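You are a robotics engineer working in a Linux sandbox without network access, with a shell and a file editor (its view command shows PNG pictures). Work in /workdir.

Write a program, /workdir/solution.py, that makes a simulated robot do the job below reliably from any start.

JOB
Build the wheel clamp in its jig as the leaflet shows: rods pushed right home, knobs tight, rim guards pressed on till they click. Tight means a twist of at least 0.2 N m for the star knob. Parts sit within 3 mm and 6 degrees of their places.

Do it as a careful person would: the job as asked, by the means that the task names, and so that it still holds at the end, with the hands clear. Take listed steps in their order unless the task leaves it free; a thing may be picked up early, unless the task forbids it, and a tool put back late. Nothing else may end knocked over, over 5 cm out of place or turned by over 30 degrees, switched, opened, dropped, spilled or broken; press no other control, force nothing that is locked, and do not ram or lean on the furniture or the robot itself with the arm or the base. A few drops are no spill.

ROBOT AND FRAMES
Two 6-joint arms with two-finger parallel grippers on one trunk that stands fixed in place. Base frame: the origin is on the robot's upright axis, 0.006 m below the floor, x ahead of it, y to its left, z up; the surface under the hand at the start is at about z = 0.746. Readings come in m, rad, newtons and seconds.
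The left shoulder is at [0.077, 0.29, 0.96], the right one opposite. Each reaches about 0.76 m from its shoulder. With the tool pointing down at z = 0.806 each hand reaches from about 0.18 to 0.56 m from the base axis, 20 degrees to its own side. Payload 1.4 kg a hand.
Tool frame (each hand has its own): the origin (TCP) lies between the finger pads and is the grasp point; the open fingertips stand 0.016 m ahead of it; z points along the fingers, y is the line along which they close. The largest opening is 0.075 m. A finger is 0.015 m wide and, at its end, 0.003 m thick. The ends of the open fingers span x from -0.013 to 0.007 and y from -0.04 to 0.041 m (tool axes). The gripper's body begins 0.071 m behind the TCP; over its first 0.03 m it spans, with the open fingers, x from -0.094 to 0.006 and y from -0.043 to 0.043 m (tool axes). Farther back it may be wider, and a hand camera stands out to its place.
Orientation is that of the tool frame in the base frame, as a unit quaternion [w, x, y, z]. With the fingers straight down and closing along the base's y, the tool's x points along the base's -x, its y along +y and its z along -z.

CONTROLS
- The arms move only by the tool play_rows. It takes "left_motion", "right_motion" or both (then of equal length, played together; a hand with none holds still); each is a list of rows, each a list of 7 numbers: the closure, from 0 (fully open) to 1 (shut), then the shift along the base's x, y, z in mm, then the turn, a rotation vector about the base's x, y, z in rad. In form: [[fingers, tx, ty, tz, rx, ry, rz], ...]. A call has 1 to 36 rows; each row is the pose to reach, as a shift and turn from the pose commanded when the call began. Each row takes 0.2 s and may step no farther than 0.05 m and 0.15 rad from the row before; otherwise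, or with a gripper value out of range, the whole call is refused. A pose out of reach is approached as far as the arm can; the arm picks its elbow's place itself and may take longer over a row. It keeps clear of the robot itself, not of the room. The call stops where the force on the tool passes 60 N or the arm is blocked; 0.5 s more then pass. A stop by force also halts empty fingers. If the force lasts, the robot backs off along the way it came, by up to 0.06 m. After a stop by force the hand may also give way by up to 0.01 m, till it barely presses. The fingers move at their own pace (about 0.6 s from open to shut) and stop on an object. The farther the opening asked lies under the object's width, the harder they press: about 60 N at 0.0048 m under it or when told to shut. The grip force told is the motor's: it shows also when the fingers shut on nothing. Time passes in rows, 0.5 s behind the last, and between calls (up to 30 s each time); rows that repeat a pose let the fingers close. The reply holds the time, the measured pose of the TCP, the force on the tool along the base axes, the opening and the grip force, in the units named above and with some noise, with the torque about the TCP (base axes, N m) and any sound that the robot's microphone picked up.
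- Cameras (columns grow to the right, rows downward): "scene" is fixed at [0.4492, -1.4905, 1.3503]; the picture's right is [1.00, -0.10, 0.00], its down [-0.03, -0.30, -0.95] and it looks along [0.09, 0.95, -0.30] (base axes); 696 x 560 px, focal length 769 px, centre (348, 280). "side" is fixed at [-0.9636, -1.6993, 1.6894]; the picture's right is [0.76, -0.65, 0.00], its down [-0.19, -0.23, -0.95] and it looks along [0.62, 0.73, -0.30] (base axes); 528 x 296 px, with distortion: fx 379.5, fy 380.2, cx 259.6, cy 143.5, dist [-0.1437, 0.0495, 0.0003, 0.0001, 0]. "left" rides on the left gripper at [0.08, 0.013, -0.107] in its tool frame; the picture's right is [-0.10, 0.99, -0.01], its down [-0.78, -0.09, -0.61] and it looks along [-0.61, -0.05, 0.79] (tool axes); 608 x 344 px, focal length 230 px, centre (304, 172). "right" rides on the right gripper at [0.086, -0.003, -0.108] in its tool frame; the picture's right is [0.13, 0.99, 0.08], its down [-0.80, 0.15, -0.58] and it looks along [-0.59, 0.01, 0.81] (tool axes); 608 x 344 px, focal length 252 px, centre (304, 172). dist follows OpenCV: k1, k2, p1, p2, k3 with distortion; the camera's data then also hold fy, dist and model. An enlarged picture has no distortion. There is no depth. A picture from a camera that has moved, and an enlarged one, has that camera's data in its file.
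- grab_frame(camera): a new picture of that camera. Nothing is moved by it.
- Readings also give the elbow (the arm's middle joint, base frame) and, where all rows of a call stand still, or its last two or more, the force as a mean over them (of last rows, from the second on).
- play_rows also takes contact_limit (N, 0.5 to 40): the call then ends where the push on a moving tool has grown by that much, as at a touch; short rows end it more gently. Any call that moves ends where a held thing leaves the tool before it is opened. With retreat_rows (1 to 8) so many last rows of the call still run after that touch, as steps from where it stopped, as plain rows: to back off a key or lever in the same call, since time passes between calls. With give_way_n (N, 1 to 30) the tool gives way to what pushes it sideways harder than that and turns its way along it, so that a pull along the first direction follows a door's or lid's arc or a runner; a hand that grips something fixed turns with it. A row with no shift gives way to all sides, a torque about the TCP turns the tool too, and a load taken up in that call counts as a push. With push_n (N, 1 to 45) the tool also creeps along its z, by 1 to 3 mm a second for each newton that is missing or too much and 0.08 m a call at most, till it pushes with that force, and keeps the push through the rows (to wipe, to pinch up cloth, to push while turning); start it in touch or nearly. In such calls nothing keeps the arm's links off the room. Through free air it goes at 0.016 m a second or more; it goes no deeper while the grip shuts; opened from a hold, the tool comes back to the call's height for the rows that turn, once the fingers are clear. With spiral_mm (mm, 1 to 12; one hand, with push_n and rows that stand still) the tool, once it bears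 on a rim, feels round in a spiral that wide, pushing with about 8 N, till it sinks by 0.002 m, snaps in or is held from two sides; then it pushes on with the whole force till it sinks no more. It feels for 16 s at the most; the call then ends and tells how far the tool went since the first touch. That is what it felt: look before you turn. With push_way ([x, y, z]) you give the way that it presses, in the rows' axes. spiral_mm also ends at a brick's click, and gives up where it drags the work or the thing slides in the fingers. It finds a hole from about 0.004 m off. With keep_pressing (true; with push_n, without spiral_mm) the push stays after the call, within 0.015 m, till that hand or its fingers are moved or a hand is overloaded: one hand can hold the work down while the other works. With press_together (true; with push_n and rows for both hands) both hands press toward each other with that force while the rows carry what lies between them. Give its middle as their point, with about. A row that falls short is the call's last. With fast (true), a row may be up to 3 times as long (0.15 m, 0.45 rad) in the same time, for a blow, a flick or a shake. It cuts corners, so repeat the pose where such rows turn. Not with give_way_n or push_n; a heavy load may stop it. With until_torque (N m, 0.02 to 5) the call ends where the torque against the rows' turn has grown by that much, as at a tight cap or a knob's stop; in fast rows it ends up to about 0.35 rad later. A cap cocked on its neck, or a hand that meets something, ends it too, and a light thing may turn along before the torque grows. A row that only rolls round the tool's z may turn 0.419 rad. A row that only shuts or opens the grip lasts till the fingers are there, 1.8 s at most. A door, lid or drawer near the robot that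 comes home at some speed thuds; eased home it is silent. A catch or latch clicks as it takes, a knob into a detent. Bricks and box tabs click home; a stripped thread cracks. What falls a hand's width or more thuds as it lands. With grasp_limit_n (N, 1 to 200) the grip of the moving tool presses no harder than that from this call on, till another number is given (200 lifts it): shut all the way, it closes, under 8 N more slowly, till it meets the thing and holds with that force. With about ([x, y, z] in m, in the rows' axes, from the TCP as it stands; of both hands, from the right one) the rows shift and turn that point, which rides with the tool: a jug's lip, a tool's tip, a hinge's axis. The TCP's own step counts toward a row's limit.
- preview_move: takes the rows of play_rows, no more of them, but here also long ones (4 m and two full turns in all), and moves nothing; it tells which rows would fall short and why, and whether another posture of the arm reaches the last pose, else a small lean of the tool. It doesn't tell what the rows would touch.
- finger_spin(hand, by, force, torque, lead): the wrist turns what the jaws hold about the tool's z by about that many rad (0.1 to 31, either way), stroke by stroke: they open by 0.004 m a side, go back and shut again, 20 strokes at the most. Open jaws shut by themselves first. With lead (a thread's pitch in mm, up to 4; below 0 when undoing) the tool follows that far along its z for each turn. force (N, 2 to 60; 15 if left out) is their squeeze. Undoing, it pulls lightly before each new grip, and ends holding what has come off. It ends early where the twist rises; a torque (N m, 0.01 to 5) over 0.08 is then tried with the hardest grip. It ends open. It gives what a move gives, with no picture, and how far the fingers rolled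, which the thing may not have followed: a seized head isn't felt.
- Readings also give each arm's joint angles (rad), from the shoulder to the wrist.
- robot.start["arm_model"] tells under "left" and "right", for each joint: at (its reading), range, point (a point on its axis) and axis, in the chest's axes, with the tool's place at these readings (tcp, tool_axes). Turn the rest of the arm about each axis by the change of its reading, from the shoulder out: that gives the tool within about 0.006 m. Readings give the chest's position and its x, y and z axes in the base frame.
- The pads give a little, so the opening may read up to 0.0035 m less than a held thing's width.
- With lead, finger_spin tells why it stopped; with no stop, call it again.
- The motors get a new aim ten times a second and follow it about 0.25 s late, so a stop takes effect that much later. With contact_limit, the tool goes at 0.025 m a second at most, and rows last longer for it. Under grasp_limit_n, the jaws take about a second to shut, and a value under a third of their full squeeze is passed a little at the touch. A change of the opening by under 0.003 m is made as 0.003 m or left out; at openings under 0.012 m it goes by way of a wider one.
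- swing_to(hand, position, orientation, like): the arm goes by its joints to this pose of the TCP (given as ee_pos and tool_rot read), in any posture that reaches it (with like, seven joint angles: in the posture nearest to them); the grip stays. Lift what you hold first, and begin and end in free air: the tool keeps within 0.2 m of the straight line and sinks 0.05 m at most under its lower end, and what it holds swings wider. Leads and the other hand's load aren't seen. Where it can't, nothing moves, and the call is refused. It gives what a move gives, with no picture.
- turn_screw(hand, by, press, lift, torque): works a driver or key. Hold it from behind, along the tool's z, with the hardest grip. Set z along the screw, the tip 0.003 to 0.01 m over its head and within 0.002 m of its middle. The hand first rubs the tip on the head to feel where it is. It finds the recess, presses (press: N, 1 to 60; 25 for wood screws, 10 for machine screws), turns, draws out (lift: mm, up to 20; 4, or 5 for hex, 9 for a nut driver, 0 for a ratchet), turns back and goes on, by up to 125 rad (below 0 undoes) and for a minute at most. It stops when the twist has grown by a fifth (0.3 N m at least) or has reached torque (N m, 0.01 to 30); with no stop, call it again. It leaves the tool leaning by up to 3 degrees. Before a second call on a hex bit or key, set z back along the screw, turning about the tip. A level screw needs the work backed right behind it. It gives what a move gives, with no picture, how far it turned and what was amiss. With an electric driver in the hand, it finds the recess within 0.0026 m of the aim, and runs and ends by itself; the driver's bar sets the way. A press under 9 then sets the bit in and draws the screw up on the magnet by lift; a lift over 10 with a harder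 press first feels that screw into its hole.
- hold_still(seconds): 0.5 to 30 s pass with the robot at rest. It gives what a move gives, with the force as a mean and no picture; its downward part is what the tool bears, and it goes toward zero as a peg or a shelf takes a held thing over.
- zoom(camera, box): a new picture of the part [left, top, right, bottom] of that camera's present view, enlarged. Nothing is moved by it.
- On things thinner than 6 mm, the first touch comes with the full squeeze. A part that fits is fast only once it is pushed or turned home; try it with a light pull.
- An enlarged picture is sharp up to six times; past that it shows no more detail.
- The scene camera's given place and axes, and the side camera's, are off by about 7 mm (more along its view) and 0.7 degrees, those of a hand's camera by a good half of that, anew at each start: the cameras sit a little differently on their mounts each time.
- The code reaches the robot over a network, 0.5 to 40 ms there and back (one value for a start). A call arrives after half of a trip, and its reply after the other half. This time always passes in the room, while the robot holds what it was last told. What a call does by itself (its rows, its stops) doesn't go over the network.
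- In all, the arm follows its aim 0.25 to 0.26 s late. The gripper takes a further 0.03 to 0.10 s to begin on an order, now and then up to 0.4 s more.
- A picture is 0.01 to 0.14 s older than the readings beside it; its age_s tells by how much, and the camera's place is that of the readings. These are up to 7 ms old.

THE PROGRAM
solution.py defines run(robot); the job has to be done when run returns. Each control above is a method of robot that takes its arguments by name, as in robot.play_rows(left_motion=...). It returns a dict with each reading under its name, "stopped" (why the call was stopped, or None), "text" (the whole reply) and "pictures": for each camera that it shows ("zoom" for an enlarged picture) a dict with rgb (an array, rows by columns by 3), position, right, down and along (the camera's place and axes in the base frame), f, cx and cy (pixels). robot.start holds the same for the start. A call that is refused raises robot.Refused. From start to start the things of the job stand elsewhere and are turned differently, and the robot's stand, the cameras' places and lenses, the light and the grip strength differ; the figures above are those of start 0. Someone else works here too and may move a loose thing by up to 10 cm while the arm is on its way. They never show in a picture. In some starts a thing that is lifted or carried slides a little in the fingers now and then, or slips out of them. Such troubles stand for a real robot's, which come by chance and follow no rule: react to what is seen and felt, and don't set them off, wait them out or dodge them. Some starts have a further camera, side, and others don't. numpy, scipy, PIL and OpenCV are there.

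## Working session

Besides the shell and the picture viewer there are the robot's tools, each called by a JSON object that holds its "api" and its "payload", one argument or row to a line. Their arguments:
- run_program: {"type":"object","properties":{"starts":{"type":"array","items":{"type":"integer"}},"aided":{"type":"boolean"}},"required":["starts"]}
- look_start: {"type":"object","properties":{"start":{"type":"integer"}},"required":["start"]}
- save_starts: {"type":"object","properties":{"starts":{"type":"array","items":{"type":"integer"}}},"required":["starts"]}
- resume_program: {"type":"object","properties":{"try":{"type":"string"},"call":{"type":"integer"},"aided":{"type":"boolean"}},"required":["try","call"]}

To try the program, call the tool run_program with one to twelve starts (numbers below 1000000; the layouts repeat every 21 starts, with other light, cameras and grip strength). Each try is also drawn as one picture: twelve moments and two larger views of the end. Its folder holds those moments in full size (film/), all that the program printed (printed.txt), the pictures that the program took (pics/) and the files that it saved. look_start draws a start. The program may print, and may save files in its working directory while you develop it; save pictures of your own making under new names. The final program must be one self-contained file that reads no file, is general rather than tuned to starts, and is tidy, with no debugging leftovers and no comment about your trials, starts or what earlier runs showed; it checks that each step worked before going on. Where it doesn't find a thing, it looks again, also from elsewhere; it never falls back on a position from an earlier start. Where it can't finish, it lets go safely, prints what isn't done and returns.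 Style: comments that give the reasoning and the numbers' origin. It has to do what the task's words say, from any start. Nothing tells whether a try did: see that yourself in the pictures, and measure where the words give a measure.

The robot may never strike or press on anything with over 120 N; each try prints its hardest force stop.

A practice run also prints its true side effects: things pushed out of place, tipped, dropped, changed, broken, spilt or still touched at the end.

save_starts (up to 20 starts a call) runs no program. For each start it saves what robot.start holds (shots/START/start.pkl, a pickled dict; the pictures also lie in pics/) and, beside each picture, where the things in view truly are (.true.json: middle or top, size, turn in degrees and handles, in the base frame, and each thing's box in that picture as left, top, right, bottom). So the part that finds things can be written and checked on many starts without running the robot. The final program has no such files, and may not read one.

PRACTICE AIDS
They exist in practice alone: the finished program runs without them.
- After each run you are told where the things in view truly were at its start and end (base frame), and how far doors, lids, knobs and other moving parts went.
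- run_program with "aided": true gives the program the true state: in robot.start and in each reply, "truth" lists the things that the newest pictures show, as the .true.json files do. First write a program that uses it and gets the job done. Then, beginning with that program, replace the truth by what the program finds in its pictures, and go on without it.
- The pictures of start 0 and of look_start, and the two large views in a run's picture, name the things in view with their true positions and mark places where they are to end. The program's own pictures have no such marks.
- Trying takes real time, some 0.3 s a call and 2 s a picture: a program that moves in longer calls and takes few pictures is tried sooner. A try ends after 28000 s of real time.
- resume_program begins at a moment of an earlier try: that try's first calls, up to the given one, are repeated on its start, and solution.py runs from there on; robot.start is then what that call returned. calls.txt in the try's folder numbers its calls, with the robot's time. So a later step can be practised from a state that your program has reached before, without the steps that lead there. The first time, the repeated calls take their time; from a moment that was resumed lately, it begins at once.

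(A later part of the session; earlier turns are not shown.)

```bash
cd /workdir && cat src/80_plan.py
```

```text
# ---------------------------------------------------------------------------------------------
# Planning. A part can go from one place to another if one arm can hold it in the same grip at
# both. Where no grip serves, it is set down on the way, to be taken anew or by the other hand.
# ---------------------------------------------------------------------------------------------

HOVER = 40.0  # mm over a grip, from where the hand goes straight down
SPARE = (14.0, 7.0)  # how much wider than a part the fingers open: as a rule, and in a tight spot
ROD_HELD = 135.0  # mm of a rod that are pushed in before it is let go: it then lies in two brackets
IN_THE_WAY = 12.0  # the cost of having to move another part first; one move costs about 3
TOO_TIGHT = 1000.0
# How far a part may lean when it is let go and still fall onto the intended face: about half
# the angle at which it would tip over.
LEANS = {'rim guard': (0, -10, 10, -20, 20), 'star knob': (0, -8, 8)}


def upwards(T):
    """The way up from a spot; close to the robot's stand it leans away from that."""
    return EZ + np.clip((STAND_HALF[0] + 45 - T[0, 3]) / HOVER, 0, 0.6) * EX


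def way_out(tool):
    """The way in which open fingers come off a part: up, unless one of them lies under it."""
    return -tool[:3, 2] if abs(tool[2, 1]) > 0.7 else upwards(tool)


class Place:
    """A pose for a part, with the shifts from it that the part passes on its way there."""
    fussy = 1  # how much an upright hand is worth
    twins = None  # the turns in which the part may lie there, if not just those that look alike

    def __init__(self, T, way=None, leans=(0,)):
        self.T, self.way, self.leans = T, way or (HOVER * upwards(T), 0 * EZ), leans


class Seat(Place):
    """A part's place in the clamp. It goes `depth` mm into or onto the part in the seat `host`."""
    fussy = 3

    def __init__(self, label, name, T, host, depth, way=None):
        super().__init__(T, way or ((depth + 15) * EZ, 0 * EZ))
        self.label, self.name, self.host, self.depth = label, name, host, depth
        self.thing, self.firm, self.done = None, False, False  # firm: pushed or turned to its stop

    def take(self, thing):
        self.thing, thing.seat = thing, self


def make_seats(bench):
    """The leaflet's steps, in its order. Far holes come first: the hand leans over the near ones."""
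    def on(host, x=0.0, y=0.0, z=0.0):
        return (host.T if host else bench.jig.T) @ at(*np.array([x, y, z]) * bench.scale)

    scale, along = bench.scale, bench.jig.T[:3, 1]
    end, carriage, slider = seats = [
        Seat(name, name, on(None, y=y, z=POCKET_FLOOR), None, (POCKET_TOP - POCKET_FLOOR) * scale)
        for name, y in POCKET_Y.items()]
    sides = (('far', 1), ('near', -1))
    depth = (POCKET_Y[end.name] - POCKET_Y[slider.name] + 2 * HALF_WIDTH[end.name]) * scale
    for word, side in sides:
        T = on(end, side * BORE_X, HALF_WIDTH[end.name] - ROD_HALF, BORE_Z) @ spin(0, 90 * DEG)
        seats.append(Seat(f'{word} guide rod', 'guide rod', T, slider, depth,
                          (-(depth + 15) * along, (ROD_HELD - depth) * along)))
    for host in (carriage, slider):
        seats.append(Seat(f'star knob of the {host.name}', 'star knob', on(host, z=BRACKET_TOP), host,
                          (STUD_TOP - BRACKET_TOP) * scale))
        seats[-1].twins = turns(36)
    claws = [Seat(f'{word} claw of the {host.name}', 'clamp claw',
                  on(host, x=side * EAR_HOLE_X, z=BRACKET_TOP - CLAW_PIN), host, CLAW_PIN * scale)
             for word, side in sides for host in (end, slider)]
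    return seats + claws + [Seat(f'rim guard on the {claw.label}', 'rim guard', on(claw, z=CLAW_SHOULDER),
                                 claw.host, (CLAW_LENGTH - CLAW_SHOULDER) * scale) for claw in claws]


def short_of(values, wanted, least):
    """A cost that rises from 0 at `wanted` to 1 at `least`. A little below that will do for a
    part that is in the hand already, but not for a plan."""
    share = np.maximum((wanted - values) / (wanted - least), 0)
    return share * np.select([share > 1.3, share > 1], [np.inf, TOO_TIGHT], 1)


def reach_costs(arm, tools, place):
    """How awkward these tool poses are for an arm, all along its way to a place."""
    tilt = np.arccos(np.clip(-tools[..., 2, 2], -1, 1))
    costs = np.where(tilt < 72 * DEG, 0, np.inf)
    for shift in place.way:
        k = costs < np.inf
        costs[k] = np.maximum(costs[k], 3 * short_of(arm.joints(shifted(tools[k], shift), 1)[1], 0.3, 0.04))
    return costs + place.fussy * ((tilt / (50 * DEG)) ** 2 + (tilt / (56 * DEG)) ** 6)


def room_costs(bench, arm, thing, tools, gap):
    """How tight it is for the hand at these poses round a thing. Fingertips may come right down
    on what is fixed, and within 2.5 mm of its sides. The rest of the hand should keep well clear
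    of it, and nothing may touch a loose part."""
    balls, others = hand_balls(gap, arm.mount), bench.but(thing)
    fingers = balls[:, 2] > -55
    fixed, loose = ([other for other in others if other.movable == flag] for flag in (False, True))
    body = np.minimum(bench.clearance(tools, balls[~fingers], fixed), bench.motor_clearance(arm, tools))
    return (short_of(bench.clearance(shifted(tools, 2.5 * EZ), balls[fingers], fixed), 6, 2.5) + 2 * short_of(body, 14, 1)
            + np.minimum(2 * short_of(bench.clearance(tools, balls, loose, False), 15, 4), IN_THE_WAY))


def sight_costs(bench, arm, thing, tools):
    """A cost for those poses in which something stands between the camera and the fingertips."""
    line = np.pad(np.linspace(arm.mount[:3, 3], PAD, 16)[2:-2], ((0, 0), (0, 1)))
    return 8 * (bench.clearance(tools, line, [other for other in bench.but(thing) if not other.loose], False) < 2)


def best_tools(bench, arm, thing, place, grips):
    """For each grip, the best tool pose at a place, its cost, and how wide to open there."""
    tools, leaning = poses_at(thing.kind, place, grips.poses)
    bound = reach_costs(arm, tools, place) + leaning[:, None] + grips.costs / 2
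    costs, gaps = np.full(bound.shape, np.inf), np.zeros(bound.shape)
    rank = bound.argsort(0).argsort(0)
    # Room is slow to work out, so poses are tried in order of promise till none can do better.
    for first, last in ((0, 1), (1, 4), (4, 12), (12, 40)):
        for (extra, spare), width in itertools.product(enumerate(SPARE), set(grips.widths)):
            k = (rank >= first) & (rank < last) & (bound + extra + 0.7 < costs.min(0)) & (grips.widths == width)
            if k.any():
                there = shifted(tools[k], place.way[-1])
                new = bound[k] + extra + room_costs(bench, arm, thing, there, width + spare)
                new += sight_costs(bench, arm, thing, there)
                gaps[k] = np.where(new < costs[k], width + spare, gaps[k])
                costs[k] = np.minimum(new, costs[k])
    best = costs.argmin(0), np.arange(len(grips.poses))
    return tools[best], costs[best], gaps[best]


def poses_at(kind, place, grips):
    """Tool poses for each grip (second axis) and each way that a part may lie or lean at a place."""
    twins = kind.twins if place.twins is None else place.twins
    lying = (place.T @ twins)[:, None] + np.zeros_like(grips)
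    middle, floor = apply(place.T, kind.middle), apply(place.T, kind.shape.corners)[:, 2].min()
    poses = []
    for lean in place.leans:
        T = lying.copy()
        if lean:
            axes = (lying @ grips)[..., :3, 1].reshape(-1, 3)
            R = Rotation.from_rotvec(axes * lean * DEG).as_matrix().reshape(*T.shape[:2], 3, 3)
            T[..., :3, :] = R @ shifted(T, -middle)[..., :3, :]
            lowest = (T[..., 2, :3] @ kind.shape.corners[::3].T).min(-1) + T[..., 2, 3]
            T[..., :3, 3] += middle * [1, 1, 0] + (floor - lowest)[..., None] * EZ
        poses.append(T @ grips)
    return np.vstack(poses), np.repeat(np.abs(place.leans) / 15, len(twins))


class Grasps:
    """For each arm and each grip, the best tool pose at a place, its cost and its opening."""

    def __init__(self, bench, thing, place, grips=None):
        self.place, self.grips = place, grips or thing.kind.grips
        self.tools, self.costs, self.gaps = map(np.array, zip(*(
            best_tools(bench, arm, thing, place, self.grips) for arm in bench.arms)))


class Move:
    """One carry of a thing, as the first of those that cost `cost` in all. With no end given, it
    is laid wherever that is easiest once it is in the hand."""

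    def __init__(self, bench, thing, start, end=None, cost=None):
        costs = start.costs + (end.costs if end else 0)
        a, g = np.unravel_index(costs.argmin(), costs.shape)
        self.thing, self.arm, self.place = thing, bench.arms[a], end and end.place
        self.cost, self.gap = costs.min() if cost is None else cost, start.gaps[a, g]
        self.pick, self.put = start.tools[a, g], end and end.tools[a, g]
        self.drags = start.grips is thing.kind.drags

    def room(self, bench, other):
        """How far another thing stays from the hand and from what it carries."""
        def leaving(tool):
            tools = np.array([shifted(tool, share * HOVER * way_out(tool)) for share in (0, 0.5, 1)])
            return bench.clearance(tools, hand, [other], False).min()

        hand = hand_balls(self.gap, self.arm.mount)
        if self.place is None:
            return leaving(self.pick)
        path = np.array([shifted(self.put, shift) for shift in np.linspace(*self.place.way, 20)])
        return min(leaving(self.pick), bench.clearance(path, self.laden, [other], False).min(), leaving(path[-1]))

    @property
    def laden(self):
        return np.vstack([hand_balls(self.gap, self.arm.mount), self.thing.kind.balls(inv(self.pick) @ self.thing.T)])

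    def blocker(self, bench):
        return next((other for other in bench.but(self.thing) if other.movable and self.room(bench, other) < 3.9), None)


def free_places(bench, thing, rests, waiting=None):
    """Places on the mat, well clear of everything, of the way that the rods have to go, and of
    the move that is `waiting` for this thing to make room. Those near both arms come first."""
    grid = np.stack(np.meshgrid(range(100, 900, 10), range(-800, 801, 10), [bench.table + 3], indexing='ij'), -1)
    spots, kind = grid.reshape(-1, 3), thing.kind
    room = np.min([bench.on_mat(spots) - 10] + [other.distance(spots, 150) for other in bench.but(thing)], 0)
    if thing.name != 'guide rod' and any(seat.name == 'guide rod' and not seat.done for seat in bench.seats):
        across, along, _ = apply(inv(bench.jig.T), spots).T
        room = np.minimum(room, np.maximum(np.abs(across) - 75, along))
    far = np.sort([np.linalg.norm((spots - arm.base[:3, 3])[:, :2], axis=1) for arm in bench.arms], 0)
    places = []
    for rest in rests:
        rest = at(*-apply(rest, kind.middle)[:2]) @ rest
        for lying in spin(2, heading(bench.jig.T[:3, 0]) + np.arange(0, kind.period(rest), 45 * DEG)) @ rest:
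            steps = np.unique(np.round(kind.balls(lying)[:, :2] / 10).astype(int) @ [grid.shape[1], 1])
            least = room.take(np.arange(len(spots))[:, None] + steps, mode='clip').min(1)
            merits = np.where((least > 12) & (far[0] < 620), np.minimum(least, 45) - far[1] / 15, -np.inf)
            for _ in range(12):
                if merits.max() > -np.inf:
                    spot = spots[merits.argmax()]
                    merits[np.linalg.norm(spots - spot, axis=1) < 80] = -np.inf
                    T = shifted(lying, spot - 3 * EZ)
                    if (bench.clearance(T[None], kind.balls(), bench.but(thing), False)[0] > 8
                            and (not waiting or waiting.room(bench, Thing(kind, T)) > 15)):
                        places.append(Place(T, leans=LEANS.get(thing.name, (0,))))
    return places


def carry_costs(starts, ends):
    """The cost of one carry from each of the starts to each of the ends."""
    first, last = (np.array([grasps.costs.ravel() for grasps in some]) for some in (starts, ends))
    here, there = (np.array([grasps.place.T[:3, 3] for grasps in some]) for some in (starts, ends))
    return 3 + (first[:, None] + last).min(2) + np.linalg.norm(here[:, None] - there, axis=2) / 500


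def square_moves(bench, things, seat, waiting):
    """First moves in a square grip: straight to the seat, or if that is hard by way of other places."""
    starts = {thing: Grasps(bench, thing, Place(thing.T)) for thing in things}
    goals = {thing: Grasps(bench, thing, seat) for thing in things} if seat else {}
    moves = [Move(bench, thing, starts[thing], goal, carry_costs([starts[thing]], [goal])[0, 0])
             for thing, goal in goals.items()]
    thing, kind = min(things, key=lambda thing: starts[thing].costs.min()), things[0].kind
    for rests, enough in ((kind.rests[:1], 9), (kind.rests, 25)):
        if min((move.cost for move in moves), default=np.inf) < enough or starts[thing].costs.min() >= TOO_TIGHT:
            break
        places = free_places(bench, thing, rests, waiting)
        if not places:
            continue
        puts = [Grasps(bench, thing, place) for place in places]
        if seat is None:
            onward = 2 * np.array([cost_when_due(bench, thing, place.T) for place in places])
        else:
            picks = [Grasps(bench, thing, Place(place.T)) for place in places] if kind.name in LEANS else puts
            onward, between = carry_costs(picks, [goals[thing]])[:, 0], carry_costs(picks, puts)
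            for _ in range(3):
                onward = np.minimum(onward, (between + onward).min(1))
        totals = carry_costs([starts[thing]], puts)[0] + onward
        moves.append(Move(bench, thing, starts[thing], puts[totals.argmin()], totals.min()))
    return moves


def pinned(bench, thing):
    """Whether a thing lies under another, such as a bracket's ear, and cannot go straight up."""
    lifted = np.array([shifted(thing.T, height * EZ) for height in range(30, 100, 10)])
    return bench.clearance(lifted, thing.kind.balls(), [other for other in bench.things if other.seat], False).min() < 3


def way_from_under(bench, thing):
    """The shortest free shift, just off the ground, after which a thing can go up; or None."""
    for way in np.vstack([circle(length, 5, 12) for length in (20, 35, 50)]):
        path = np.array([shifted(thing.T, share * way) for share in (0.4, 0.7, 1)])
        if (bench.clearance(path, thing.kind.balls(), bench.but(thing), False).min() > 1
                and not any(pinned(bench, Thing(thing.kind, T)) for T in path[1:])):
            return way
    return None


def when_due(bench, thing):
    """The bench as it will be when a part's turn comes, with the clamp built that far."""
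    turn = max(k for k, seat in enumerate(bench.seats) if seat.name == thing.name)
    later = copy.copy(bench)
    later.things = ([other for other in bench.things if not other.kind.part]
                    + [Thing(bench.kinds[seat.name], seat.T, seat) for seat in bench.seats[:turn]])
    return later


def cost_when_due(bench, thing, T):
    """How hard a part would be to take from this pose when its turn comes."""
    later = when_due(bench, thing)
    return TOO_TIGHT if pinned(later, Thing(thing.kind, T)) else Grasps(later, thing, Place(T)).costs.min()


def aim_drag(bench, move):
    """Choose the way in which a thing is slid, or a rod rolled, to where it is easier to take."""
    def dislike(way):
        path = np.array([shifted(move.pick, share * way) for share in np.linspace(0, 1, 9)])
        free = bench.clearance(path, move.laden, [other for other in bench.things if not other.loose], False)
        slid = Thing(thing.kind, shifted(thing.T, way))
        taking = [Grasps(bench, thing, Place(slid.T), grips).costs.min() + extra
                  for grips, extra in ((thing.kind.grips, 0), (thing.kind.rough, 10)) if len(grips.poses)]
        return (min(*taking, 50) + 30 * pinned(bench, slid) - free.mean()
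                + 100 * max(min(free[0], 3) - free.min(), 0) - 100 * min(move.arm.joints(path[-1])[1], 0.6))

    thing = move.thing
    ways = unit(np.cross(thing.T[:3, 2], [EZ, -EZ])) if thing.name == 'guide rod' else circle(1, 0, 16)
    way = min((length * way for length in (40, 25, 15) for way in ways), key=dislike)
    move.place, move.put = Place(shifted(thing.T, way), (-way, 0 * EZ)), shifted(move.pick, way)


def plan(bench, things, seat=None, waiting=None):
    """The first move of the easiest way to get one of the things to the seat, or just aside."""
    for thing in things:
        thing.T = grounded(bench, thing.kind, thing.T, thing.middle + EZ)
    kind = things[0].kind
    free = [thing for thing in things if not pinned(bench, thing) or way_from_under(bench, thing) is not None]
    free = free or ([] if len(kind.drags.poses) else things)
    moves = square_moves(bench, free, seat, waiting) if free else []
    for some, grips in ((free, kind.rough), (things, kind.drags)):
        if len(grips.poses) and not any(move.cost < TOO_TIGHT for move in moves):
            moves += [Move(bench, thing, Grasps(bench, thing, Place(thing.T), grips)) for thing in some]
    if not any(move.cost < np.inf for move in moves):
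        raise Lost(things[0], 'lies where no grip serves')
    best = min(moves, key=lambda move: move.cost)
    if best.drags:
        aim_drag(bench, best)
    return best
```

```bash
cd /workdir && cat src/90_build.py src/95_run.py
```

```text
# ---------------------------------------------------------------------------------------------
# The steps. Each has two halves: one takes the part from the hand to its seat, and the other
# looks whether it is home and works on it till it is.
# ---------------------------------------------------------------------------------------------

HOME = 2.2  # mm that a part may seem off: the 3 allowed, less the error of a picture


def release(arm, seat, gap):
    seat.take(arm.load)
    arm.push(arm.tool, 0 * EZ, rows=2)
    let_go(arm, gap)
    seat.thing.T = seat.T


def press_home(bench, arm, seat, height):
    """Press the load down to where the tool has this height, and a guard on till it clicks. A push
    fit may take 42 N. The claws stand 20 mm outside the pockets and 70 mm over them, so the clamp's
    weight bears only 10 N there; what goes beyond that has to lean inwards by 20 in 70."""
    arm.push(shifted(arm.tool, (height - arm.tool[2, 3]) * EZ), -6 * EZ, rows=6)
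    upright, inward = arm.tool, -np.sign(apply(inv(bench.jig.T), seat.T[:3, 3])[0]) * bench.jig.T[:3, 0]
    try:
        for force in range(10, 53, 6):
            if seat.name == 'rim guard' and not arm.clicked:
                arm.push(arm.tool, (force - 8) * 20 / 70 * inward - force * EZ, rows=2)
                P('   press', force, arm.force, arm.clicked)  #D
    finally:
        # From its click on, a guard must not be lifted: the claw would come with it.
        if arm.clicked:
            seat.take(arm.load)
            seat.firm = True
    arm.push(upright, -3 * EZ)


def set_bracket(bench, arm, seat):
    tool, gap = carry(bench, arm, seat, seat.way[0])
    home = tool @ arm.hold
    for _ in range(4):
        if lower(arm, offer(bench, arm, seat, home)[2, 3] - 1) < 3.5:
            return release(arm, seat, gap)
        P('MISSED')  #D
        arm.shift(20 * EZ)
    raise Trouble(f'the {seat.label} does not go into its pocket')


def set_upright(bench, arm, seat):
    height, gap = insert(bench, arm, seat, 6)
    press_home(bench, arm, seat, height)
    release(arm, seat, gap)


def seen_rise(bench, seat, arm, enough=HOME):
    """How many mm a part stands over its seat. The arm that has just left it looks first, if there
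    is one; unless that shows less than `enough`, it is looked at from other sides too."""
    thing, sights, fits = seat.thing, [], []
    headings = range(0, 60, 12) if thing.name == 'star knob' else [0]
    prior = spread((1, 1, 5), np.array([2, 2, 2 * len(headings)]) * DEG)
    for _ in range(3):
        arm = arm or bench.face(thing, thing.marks, lambda some: 4 * some[:, 2] + likeness(some, sights))
        view, arm = arm.look(np.vstack([thing.corners, circle(24) + seat.T[:3, 3] - 25 * EZ]), 12), None
        sights.append(unit(view.eye - thing.middle))
        seen = see_host(bench, seat, view)
        fit = max((refine(thing.shape, seen @ seat.T @ at(z=rise) @ spin(2, turn * DEG), [view], prior,
                          bench.hulls(thing, thing.middle), 2)
                   for rise in np.arange(0, seat.depth, 4) for turn in headings), key=lambda fit: fit.score)
        view.log['fits'].append((thing.name, fit.T))  #D
        P('seated %.2f' % fit.score, tw(twist_to(seen @ seat.T, fit.T)), terr(thing))  #D
        if fit.score > FOUND:
            # A lean of 4 degrees counts like standing just too high.
            rise = max((fit.T - seen @ seat.T)[2, 3], HOME - 4 + angle(fit.T[:3, 2], EZ) / DEG)
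            if rise < enough:
                return rise
            fits.append((fit.score, rise, inv(seen) @ fit.T))
    if not fits:
        raise Lost(thing, 'is not in its seat')
    _, rise, thing.T = max(fits, key=rating)
    return rise


def finish_upright(bench, seat, arm):
    thing = seat.thing
    for again in (True, True, True, False):
        # Short of its click a guard stands only 2 mm high. One that is seen right down after
        # several full pushes is on, even if nothing was heard.
        enough = HOME if seat.firm or thing.name != 'rim guard' else -math.inf if again else 1
        if seen_rise(bench, seat, arm, enough) < enough:
            return
        move = Move(bench, thing, Grasps(bench, thing, Place(thing.T)))
        P('AGAIN', move.cost)  #D
        if again and move.cost < np.inf and grasp(bench, move):
            arm = move.arm
            press_home(bench, arm, seat, arm.tool[2, 3] + (seat.T - thing.T)[2, 3])
            release(arm, seat, move.gap)
    raise Lost(thing, 'sits wrongly')


def sight_rod(bench, arm, seat, order):
    """Measure the held rod against the sliding bracket. The hand's own fingers hide the rod's tip,
    so the other hand looks, from above and from the side."""
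    rod, tool = arm.load, arm.tool
    mouth = seat.depth - rod.shape.bounds[1, 2]
    marks = apply(seat.T, np.arange(mouth + 10, mouth + 130, 15)[:, None] * EZ)
    views = []
    for liked in (EZ + bench.jig.T[:3, 0], -bench.jig.T[:3, 0] - EZ / 2)[::order]:
        other = bench.face(rod, marks[:5], lambda sights: -5 * sights @ liked, [bench.other(arm)])
        views.append(other.look(np.vstack([marks, seat.host.thing.corners]), 5))
        views[-1].T = inv(see_host(bench, seat, views[-1])) @ views[-1].T
        views[-1].log['T'] = views[-1].T; views[-1].log['fits'] = [(seat.host.name, seat.host.T)]  #D
    prior = spread(4, np.array([1, 4, 1]) * DEG, tool[:3, :3], apply(tool, PAD) - rod.middle)
    fit = fit_rod(rod.shape, rod.T, views, prior, 16, bench.hulls(rod) + arm.hulls())
    for view in views: view.log['fits'].append((rod.name, fit.T))  #D
    P('  rod %.2f' % fit.score, fit.count, tw(twist_to(rod.T, fit.T)), [unit(v.eye - marks[0]) for v in views])  #D
    if fit.score < FOUND:
        raise Trouble('the rod in the hand could not be seen')
    rod.T, arm.hold = fit.T, inv(tool) @ fit.T


def glide(arm, T, way, stride=20.0):
    """Move along `way` so as to end at T, and take out the drift across it after every stride.
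    Gives up where the tool trails by 12 mm. Returns how far it is left short."""
    ahead, count = unit(way), math.ceil(norm(way) / stride)
    goals = [arm.reading_for(shifted(T, share * way)) for share in np.linspace(-1, 0, count + 1)]
    for last, goal in zip(goals, goals[1:]):
        miss = twist_to(arm.reading, last)
        trailing = miss[:3] @ ahead
        P('    glide', tw(miss), arm.force)  #D
        if trailing > 12:
            break
        miss[:3] -= trailing * ahead
        arm.shift(twist_to(last, goal) + 0.6 * miss, 6)
    return (T[:3, 3] - arm.tool[:3, 3]) @ ahead


def line_up_rod(bench, arm, seat, home):
    """Hold the rod in line with its bores. Returns the tool's pose for the rod being home."""
    for attempt in range(3):
        sight_rod(bench, arm, seat, (-1) ** attempt)
        rod, tool = arm.load, home @ inv(arm.hold)
        miss = np.cross(apply(rod.T, rod.shape.bounds * EZ) - home[:3, 3], home[:3, 2])
        P('  miss', miss.ravel(), terr(rod))  #D
        tip = apply(inv(tool) @ seat.T, rod.shape.bounds[0] * EZ)
        arm.settle(shifted(tool, seat.way[0]), 1.0, 0.8, 8, tip, 0.6 * DEG)
        if np.abs(miss).max() < 4:
            break
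    bench.park(bench.other(arm))
    return tool


def set_rod(bench, arm, seat):
    rod, ahead, (outside, inside) = arm.load, -seat.T[:3, 2], seat.way
    tool, gap = carry(bench, arm, seat, outside - 20 * ahead)
    home = tool @ arm.hold
    arm.settle(shifted(tool, outside), 2, 2, square=0.6 * DEG)
    for _ in range(4):
        tool = line_up_rod(bench, arm, seat, home)
        short = glide(arm, shifted(tool, inside), inside - outside, 10)
        P('short %.1f' % short)  #D
        # A rod that butts against the carriage stays 22 mm short.
        if short < 12:
            release(arm, seat, gap)
            rod.T = shifted(seat.T, inside - short * ahead)
            return
        glide(arm, shifted(tool, outside), outside - inside + short * ahead)
    raise Trouble(f'the {seat.label} does not go into its bores')


def shove_rod(bench, seat):
    """Push a rod home by its tail, with the fingers leaning the way that it goes."""
    rod, ahead = seat.thing, -seat.T[:3, 2]
    way = (seat.T[:3, 3] - rod.middle) @ ahead * ahead
    tail = Grips([(8 + 8 * G[2, 2], 2 * ROD_RADIUS, [G])
                  for G in round_grips(LYING, ROD_HALF - 16, 6, range(-60, 61, 10)) if G[2, 2] < 0.01], bench.scale)
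    move = Move(bench, rod, Grasps(bench, rod, Place(seat.T, (-way, 0 * EZ)), tail))
    if move.cost == np.inf:
        raise Trouble(f'the {seat.label} cannot be taken by its tail')
    arm, move.place, move.pick, move.put = move.arm, Place(seat.T, (-way, 0 * EZ)), shifted(move.pick, -way), move.pick
    P('shove', arm.side, '%.1f' % move.cost, move.put[:3, 2], move.put[:3, 0], move.blocker(bench))  #D
    if make_room(bench, move):
        return
    bench.park(bench.other(arm))
    arm.opening = move.gap
    bench.travel(arm, shifted(move.pick, 25 * EZ))
    arm.settle(move.pick, 0.8, 0.8, 4)
    arm.set_gap(0)
    short = glide(arm, move.put, way)
    # Where it stops early, its tip has met a bore's edge; stirring the tail helps it in.
    for stir in circle(3, 0, 4) @ seat.T[:3, :3].T:
        if short > 15:
            P('STIR %.1f' % short)  #D
            arm.push(shifted(move.put, -short * ahead), 8 * ahead + stir)
    end = move.put if short <= 15 else arm.tool
    if short <= 15:
        arm.push(end, 18 * ahead, rows=8)
        seat.firm = True
    P('push', tw(twist_to(arm.tool, move.put)), arm.force)  #D
    arm.push(end, 3 * ahead)
    rod.T = shifted(seat.T, min((arm.tool - move.put)[:3, 3] @ ahead, 0) * ahead)
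    let_go(arm, move.gap)


def rod_short(bench, seat):
    """By how many mm a rod's tail, seen from above, is short of home."""
    rod, ahead = seat.thing, -seat.T[:3, 2]
    marks = apply(rod.T, (rod.shape.bounds[1, 2] - np.arange(-10, 35, 10))[:, None] * EZ)
    arm = bench.face(rod, marks, lambda sights: 5 * np.abs(sights @ ahead) - 2 * sights[:, 2])
    view = arm.look(np.vstack([marks, seat.host.thing.corners]), 15)
    view.T = inv(see_host(bench, seat, view)) @ view.T
    fit = fit_rod(rod.shape, rod.T, [view], spread((0.5, 0.5, 10), 0.2 * DEG, rod.T[:3, :3]), 10, bench.hulls(rod))
    view.log['T'] = view.T; view.log['fits'] = [(seat.host.name, seat.host.T), (rod.name, fit.T)]  #D
    P('rod short %.1f seen %.1f score %.2f' % ((seat.T - rod.T)[:3, 3] @ ahead, (seat.T - fit.T)[:3, 3] @ ahead, fit.score), fit.count)  #D
    return (seat.T - fit.T)[:3, 3] @ ahead


def finish_rod(bench, seat, _):
    last = math.inf
    for _ in range(6):
        if seat.firm:
            short = rod_short(bench, seat)
            seat.thing.T = seat.T @ at(z=short)
            # The brackets' play in their pockets makes a rod that is home seem up to 2 mm short.
            # Deep in the last bore nothing but its cap can stop it twice at the same spot.
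            if short < HOME + 2 or last - 1 < short < 8:
                return
            last = short
        shove_rod(bench, seat)
    raise Trouble(f'the {seat.label} does not go home')


KNOB_GAP = 48  # the star is 37 to 40 mm across
THREAD, PITCH = 7.2, 1.2  # mm that a knob runs down once it rests on the stud, and mm a turn
TIGHT = 0.5  # N m as read: the 0.2 asked for, with room for the joints' friction


def best_stroke(bench, seat):
    """The longest clockwise stroke that a hand can make on a knob: the arm and its tool poses.
    An upright hand seldom reaches that far, so a leaning one swings round the stud. Close to its
    joints' limits an arm is less exact, so a stroke there counts for a third."""
    knob, strokes = seat.thing, []
    grips = [G for G in knob.kind.grips.poses if G[1, 1] > 0.999 and G[0, 2] > -0.01 and G[2, 2] < 0]
    for arm, grip in itertools.product(bench.arms, grips):
        tools = seat.T @ spin(2, -np.arange(72) * 5 * DEG) @ grip
        slack = np.minimum(arm.joints(tools)[1], arm.joints(shifted(tools, 8 * EZ))[1])
        roomy = room_costs(bench, arm, knob, tools, KNOB_GAP) < 2.5
        for good, worth in ((roomy & (slack > 0.35), 3), (roomy & (slack > 0.1), 1)):
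            for first in np.flatnonzero(good & ~np.roll(good, 1)):
                count = np.roll(good, -first).argmin()
                spare = max(count - 37, 0) // 2
                strokes.append((worth * min(count, 37) - grip[0, 2], arm, np.roll(tools, -first, 0)[spare:count - spare]))
    return max(strokes, key=rating)[1:]


def knob_torque(arm, seat):
    """How hard (N m) a knob resists being turned clockwise. Friction alone shows as 0.1."""
    return (arm.torque + np.cross(arm.tool[:3, 3] - seat.T[:3, 3], arm.force) / 1000)[2]


def tighten(bench, seat):
    """Run a knob down stroke by stroke. A grip of 15 N slips at 0.3 to 0.9 N m, so the end of the
    thread is met softly. The last twist is given with the full grip, and measured."""
    arm, tools = best_stroke(bench, seat)
    bench.park(bench.other(arm))
    arm.opening, left = KNOB_GAP, THREAD * bench.scale
    bench.travel(arm, shifted(tools[0], 25 * EZ))
    while left > -THREAD / 2:
        view = arm.look(seat.thing.corners, 25)
        stroke = shifted(see_host(bench, seat, view) @ tools, max(left, 0) * EZ)
        stroke = stroke[arm.joints(stroke)[1] > 0]
        arm.settle(stroke[0], 2, 2, square=2 * DEG)
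        arm.set_gap(0, 15)
        if arm.gap < 25:
            raise Lost(seat.thing, 'is not on its stud')
        # Aiming 3 mm low keeps some newtons on the thread, so that it takes.
        path = arm.joints(shifted(stroke, -3 * EZ))[0]
        for k in range(0, len(path) - 1, 6):
            arm.follow(path[k:k + 7], 1.4)
            if knob_torque(arm, seat) > 0.25:
                arm.set_gap(0)
                arm.push(arm.tool, 0 * EZ, -1.1 * EZ)
                P('tight?', knob_torque(arm, seat), left, terr(seat.thing))  #D
                tight = knob_torque(arm, seat) > TIGHT
                arm.push(arm.tool, 0 * EZ, -0.2 * EZ, rows=2)
                if tight:
                    let_go(arm, KNOB_GAP)
                    return arm
                arm.set_gap(0, 15)
        left -= PITCH * (len(path) - 1) / 72
        arm.set_gap(KNOB_GAP)
        arm.follow(arm.joints(stroke)[0][::-1], 1.4)
    raise Trouble(f'the {seat.label} does not get tight')


def set_knob(bench, arm, seat):
    release(arm, seat, insert(bench, arm, seat, 4.5)[1])


def finish_knob(bench, seat, arm):
    if not seat.firm:
        arm = tighten(bench, seat)
    seat.firm = seen_rise(bench, seat, arm) < HOME
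    if not seat.firm:
        raise Trouble(f'the {seat.label} binds short of its seat')


STEPS = {'guide rod': (set_rod, finish_rod), 'star knob': (set_knob, finish_knob),
         **dict.fromkeys(('clamp claw', 'rim guard'), (set_upright, finish_upright)),
         **dict.fromkeys(POCKET_Y, (set_bracket, finish_upright))}


# ---------------------------------------------------------------------------------------------
# The job as a whole, and getting back on track after a slip or a part that someone has moved.
# ---------------------------------------------------------------------------------------------

def free_hands(bench):
    """Take off all force, lift the hands, and lay down whatever they still hold."""
    for arm in bench.arms:
        if arm.lag > 7:
            arm.push(arm.tool, 0 * EZ)
        if arm.load and arm.load.loose:
            with contextlib.suppress(Trouble):
                arm.set_gap(0)
                check_grip(arm)
                arm.shift(HOVER / 2 * EZ)
                fit_hold(bench, arm, arm.look(arm.load.corners, 20))
                put_down(bench, arm, easiest_place(bench, arm))
        if arm.load:
            # As a last resort it is let down onto whatever lies under it.
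            arm.load.lost |= arm.load.loose
            with contextlib.suppress(Trouble):
                lower(arm, bench.table, 5)
            let_go(arm, arm.gap + SPARE[0])
        elif arm.tool[2, 3] < bench.table + 130:
            let_go(arm, arm.opening or arm.gap + SPARE[0])


def find_lost(bench):
    for thing in [thing for thing in bench.things if thing.lost]:
        bench.things.remove(thing)
        if thing.seat:
            thing.seat.thing, thing.seat.firm = None, False
        seek(bench, thing.kind, thing.middle)
    restock(bench)


def fetch_early(bench, tried):
    """For far parts the hand has to come in low, which it can only do while the jig is empty."""
    find_lost(bench)
    for thing in [thing for thing in bench.things if thing.name in ('star knob', 'clamp claw', 'rim guard')] * 6:
        if sum(norm(thing.middle - spot) < 20 for spot in tried) < 3 and cost_when_due(bench, thing, thing.T) > 4:
            tried.append(thing.middle)
            move = plan(bench, [thing])
            if not make_room(bench, move):
                perform(bench, move)


def build_in(bench, seat):
    place, finish = STEPS[seat.name]
    arm = None
    find_lost(bench)
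    if seat.thing is None:
        arm = bring(bench, seat)
        place(bench, arm, seat)
    finish(bench, seat, arm)
    seat.done = True
    ckpt(bench, seat.label)  #D


def persist(tries, step, bench, *arguments):
    """Do a step; if anything at all goes wrong in it, free the hands and begin it again."""
    for attempt in range(tries):
        try:
            if attempt:
                free_hands(bench)
            return step(bench, *arguments)
        except Exception as trouble:
            P('TROUBLE', trouble if isinstance(trouble, Trouble) else traceback.format_exc()); ckpt(bench, 'trouble')  #D
            if attempt == tries - 1:
                raise
            print(f'Trying again: {trouble}')


def run(robot):
    bench = Bench(robot)
    try:
        persist(3, calibrate, bench)
        persist(3, take_stock, bench)
        bench.seats = make_seats(bench)
        ckpt(bench, 'stock')  #D
        with contextlib.suppress(Trouble):
            persist(8, fetch_early, bench, [])
        ckpt(bench, 'early')  #D
        for seat in bench.seats:
            persist(6, build_in, bench, seat)
        print('The clamp is built.')
    except Exception as trouble:
        left = [seat.label for seat in bench.seats if not seat.done] or ['the whole clamp']
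        print(f'Stopped: {trouble}. Not done: {", ".join(left)}.')
            free_hands(bench)
    for arm in bench.arms:
        with contextlib.suppress(Trouble, robot.Refused):
            bench.park(arm)
```

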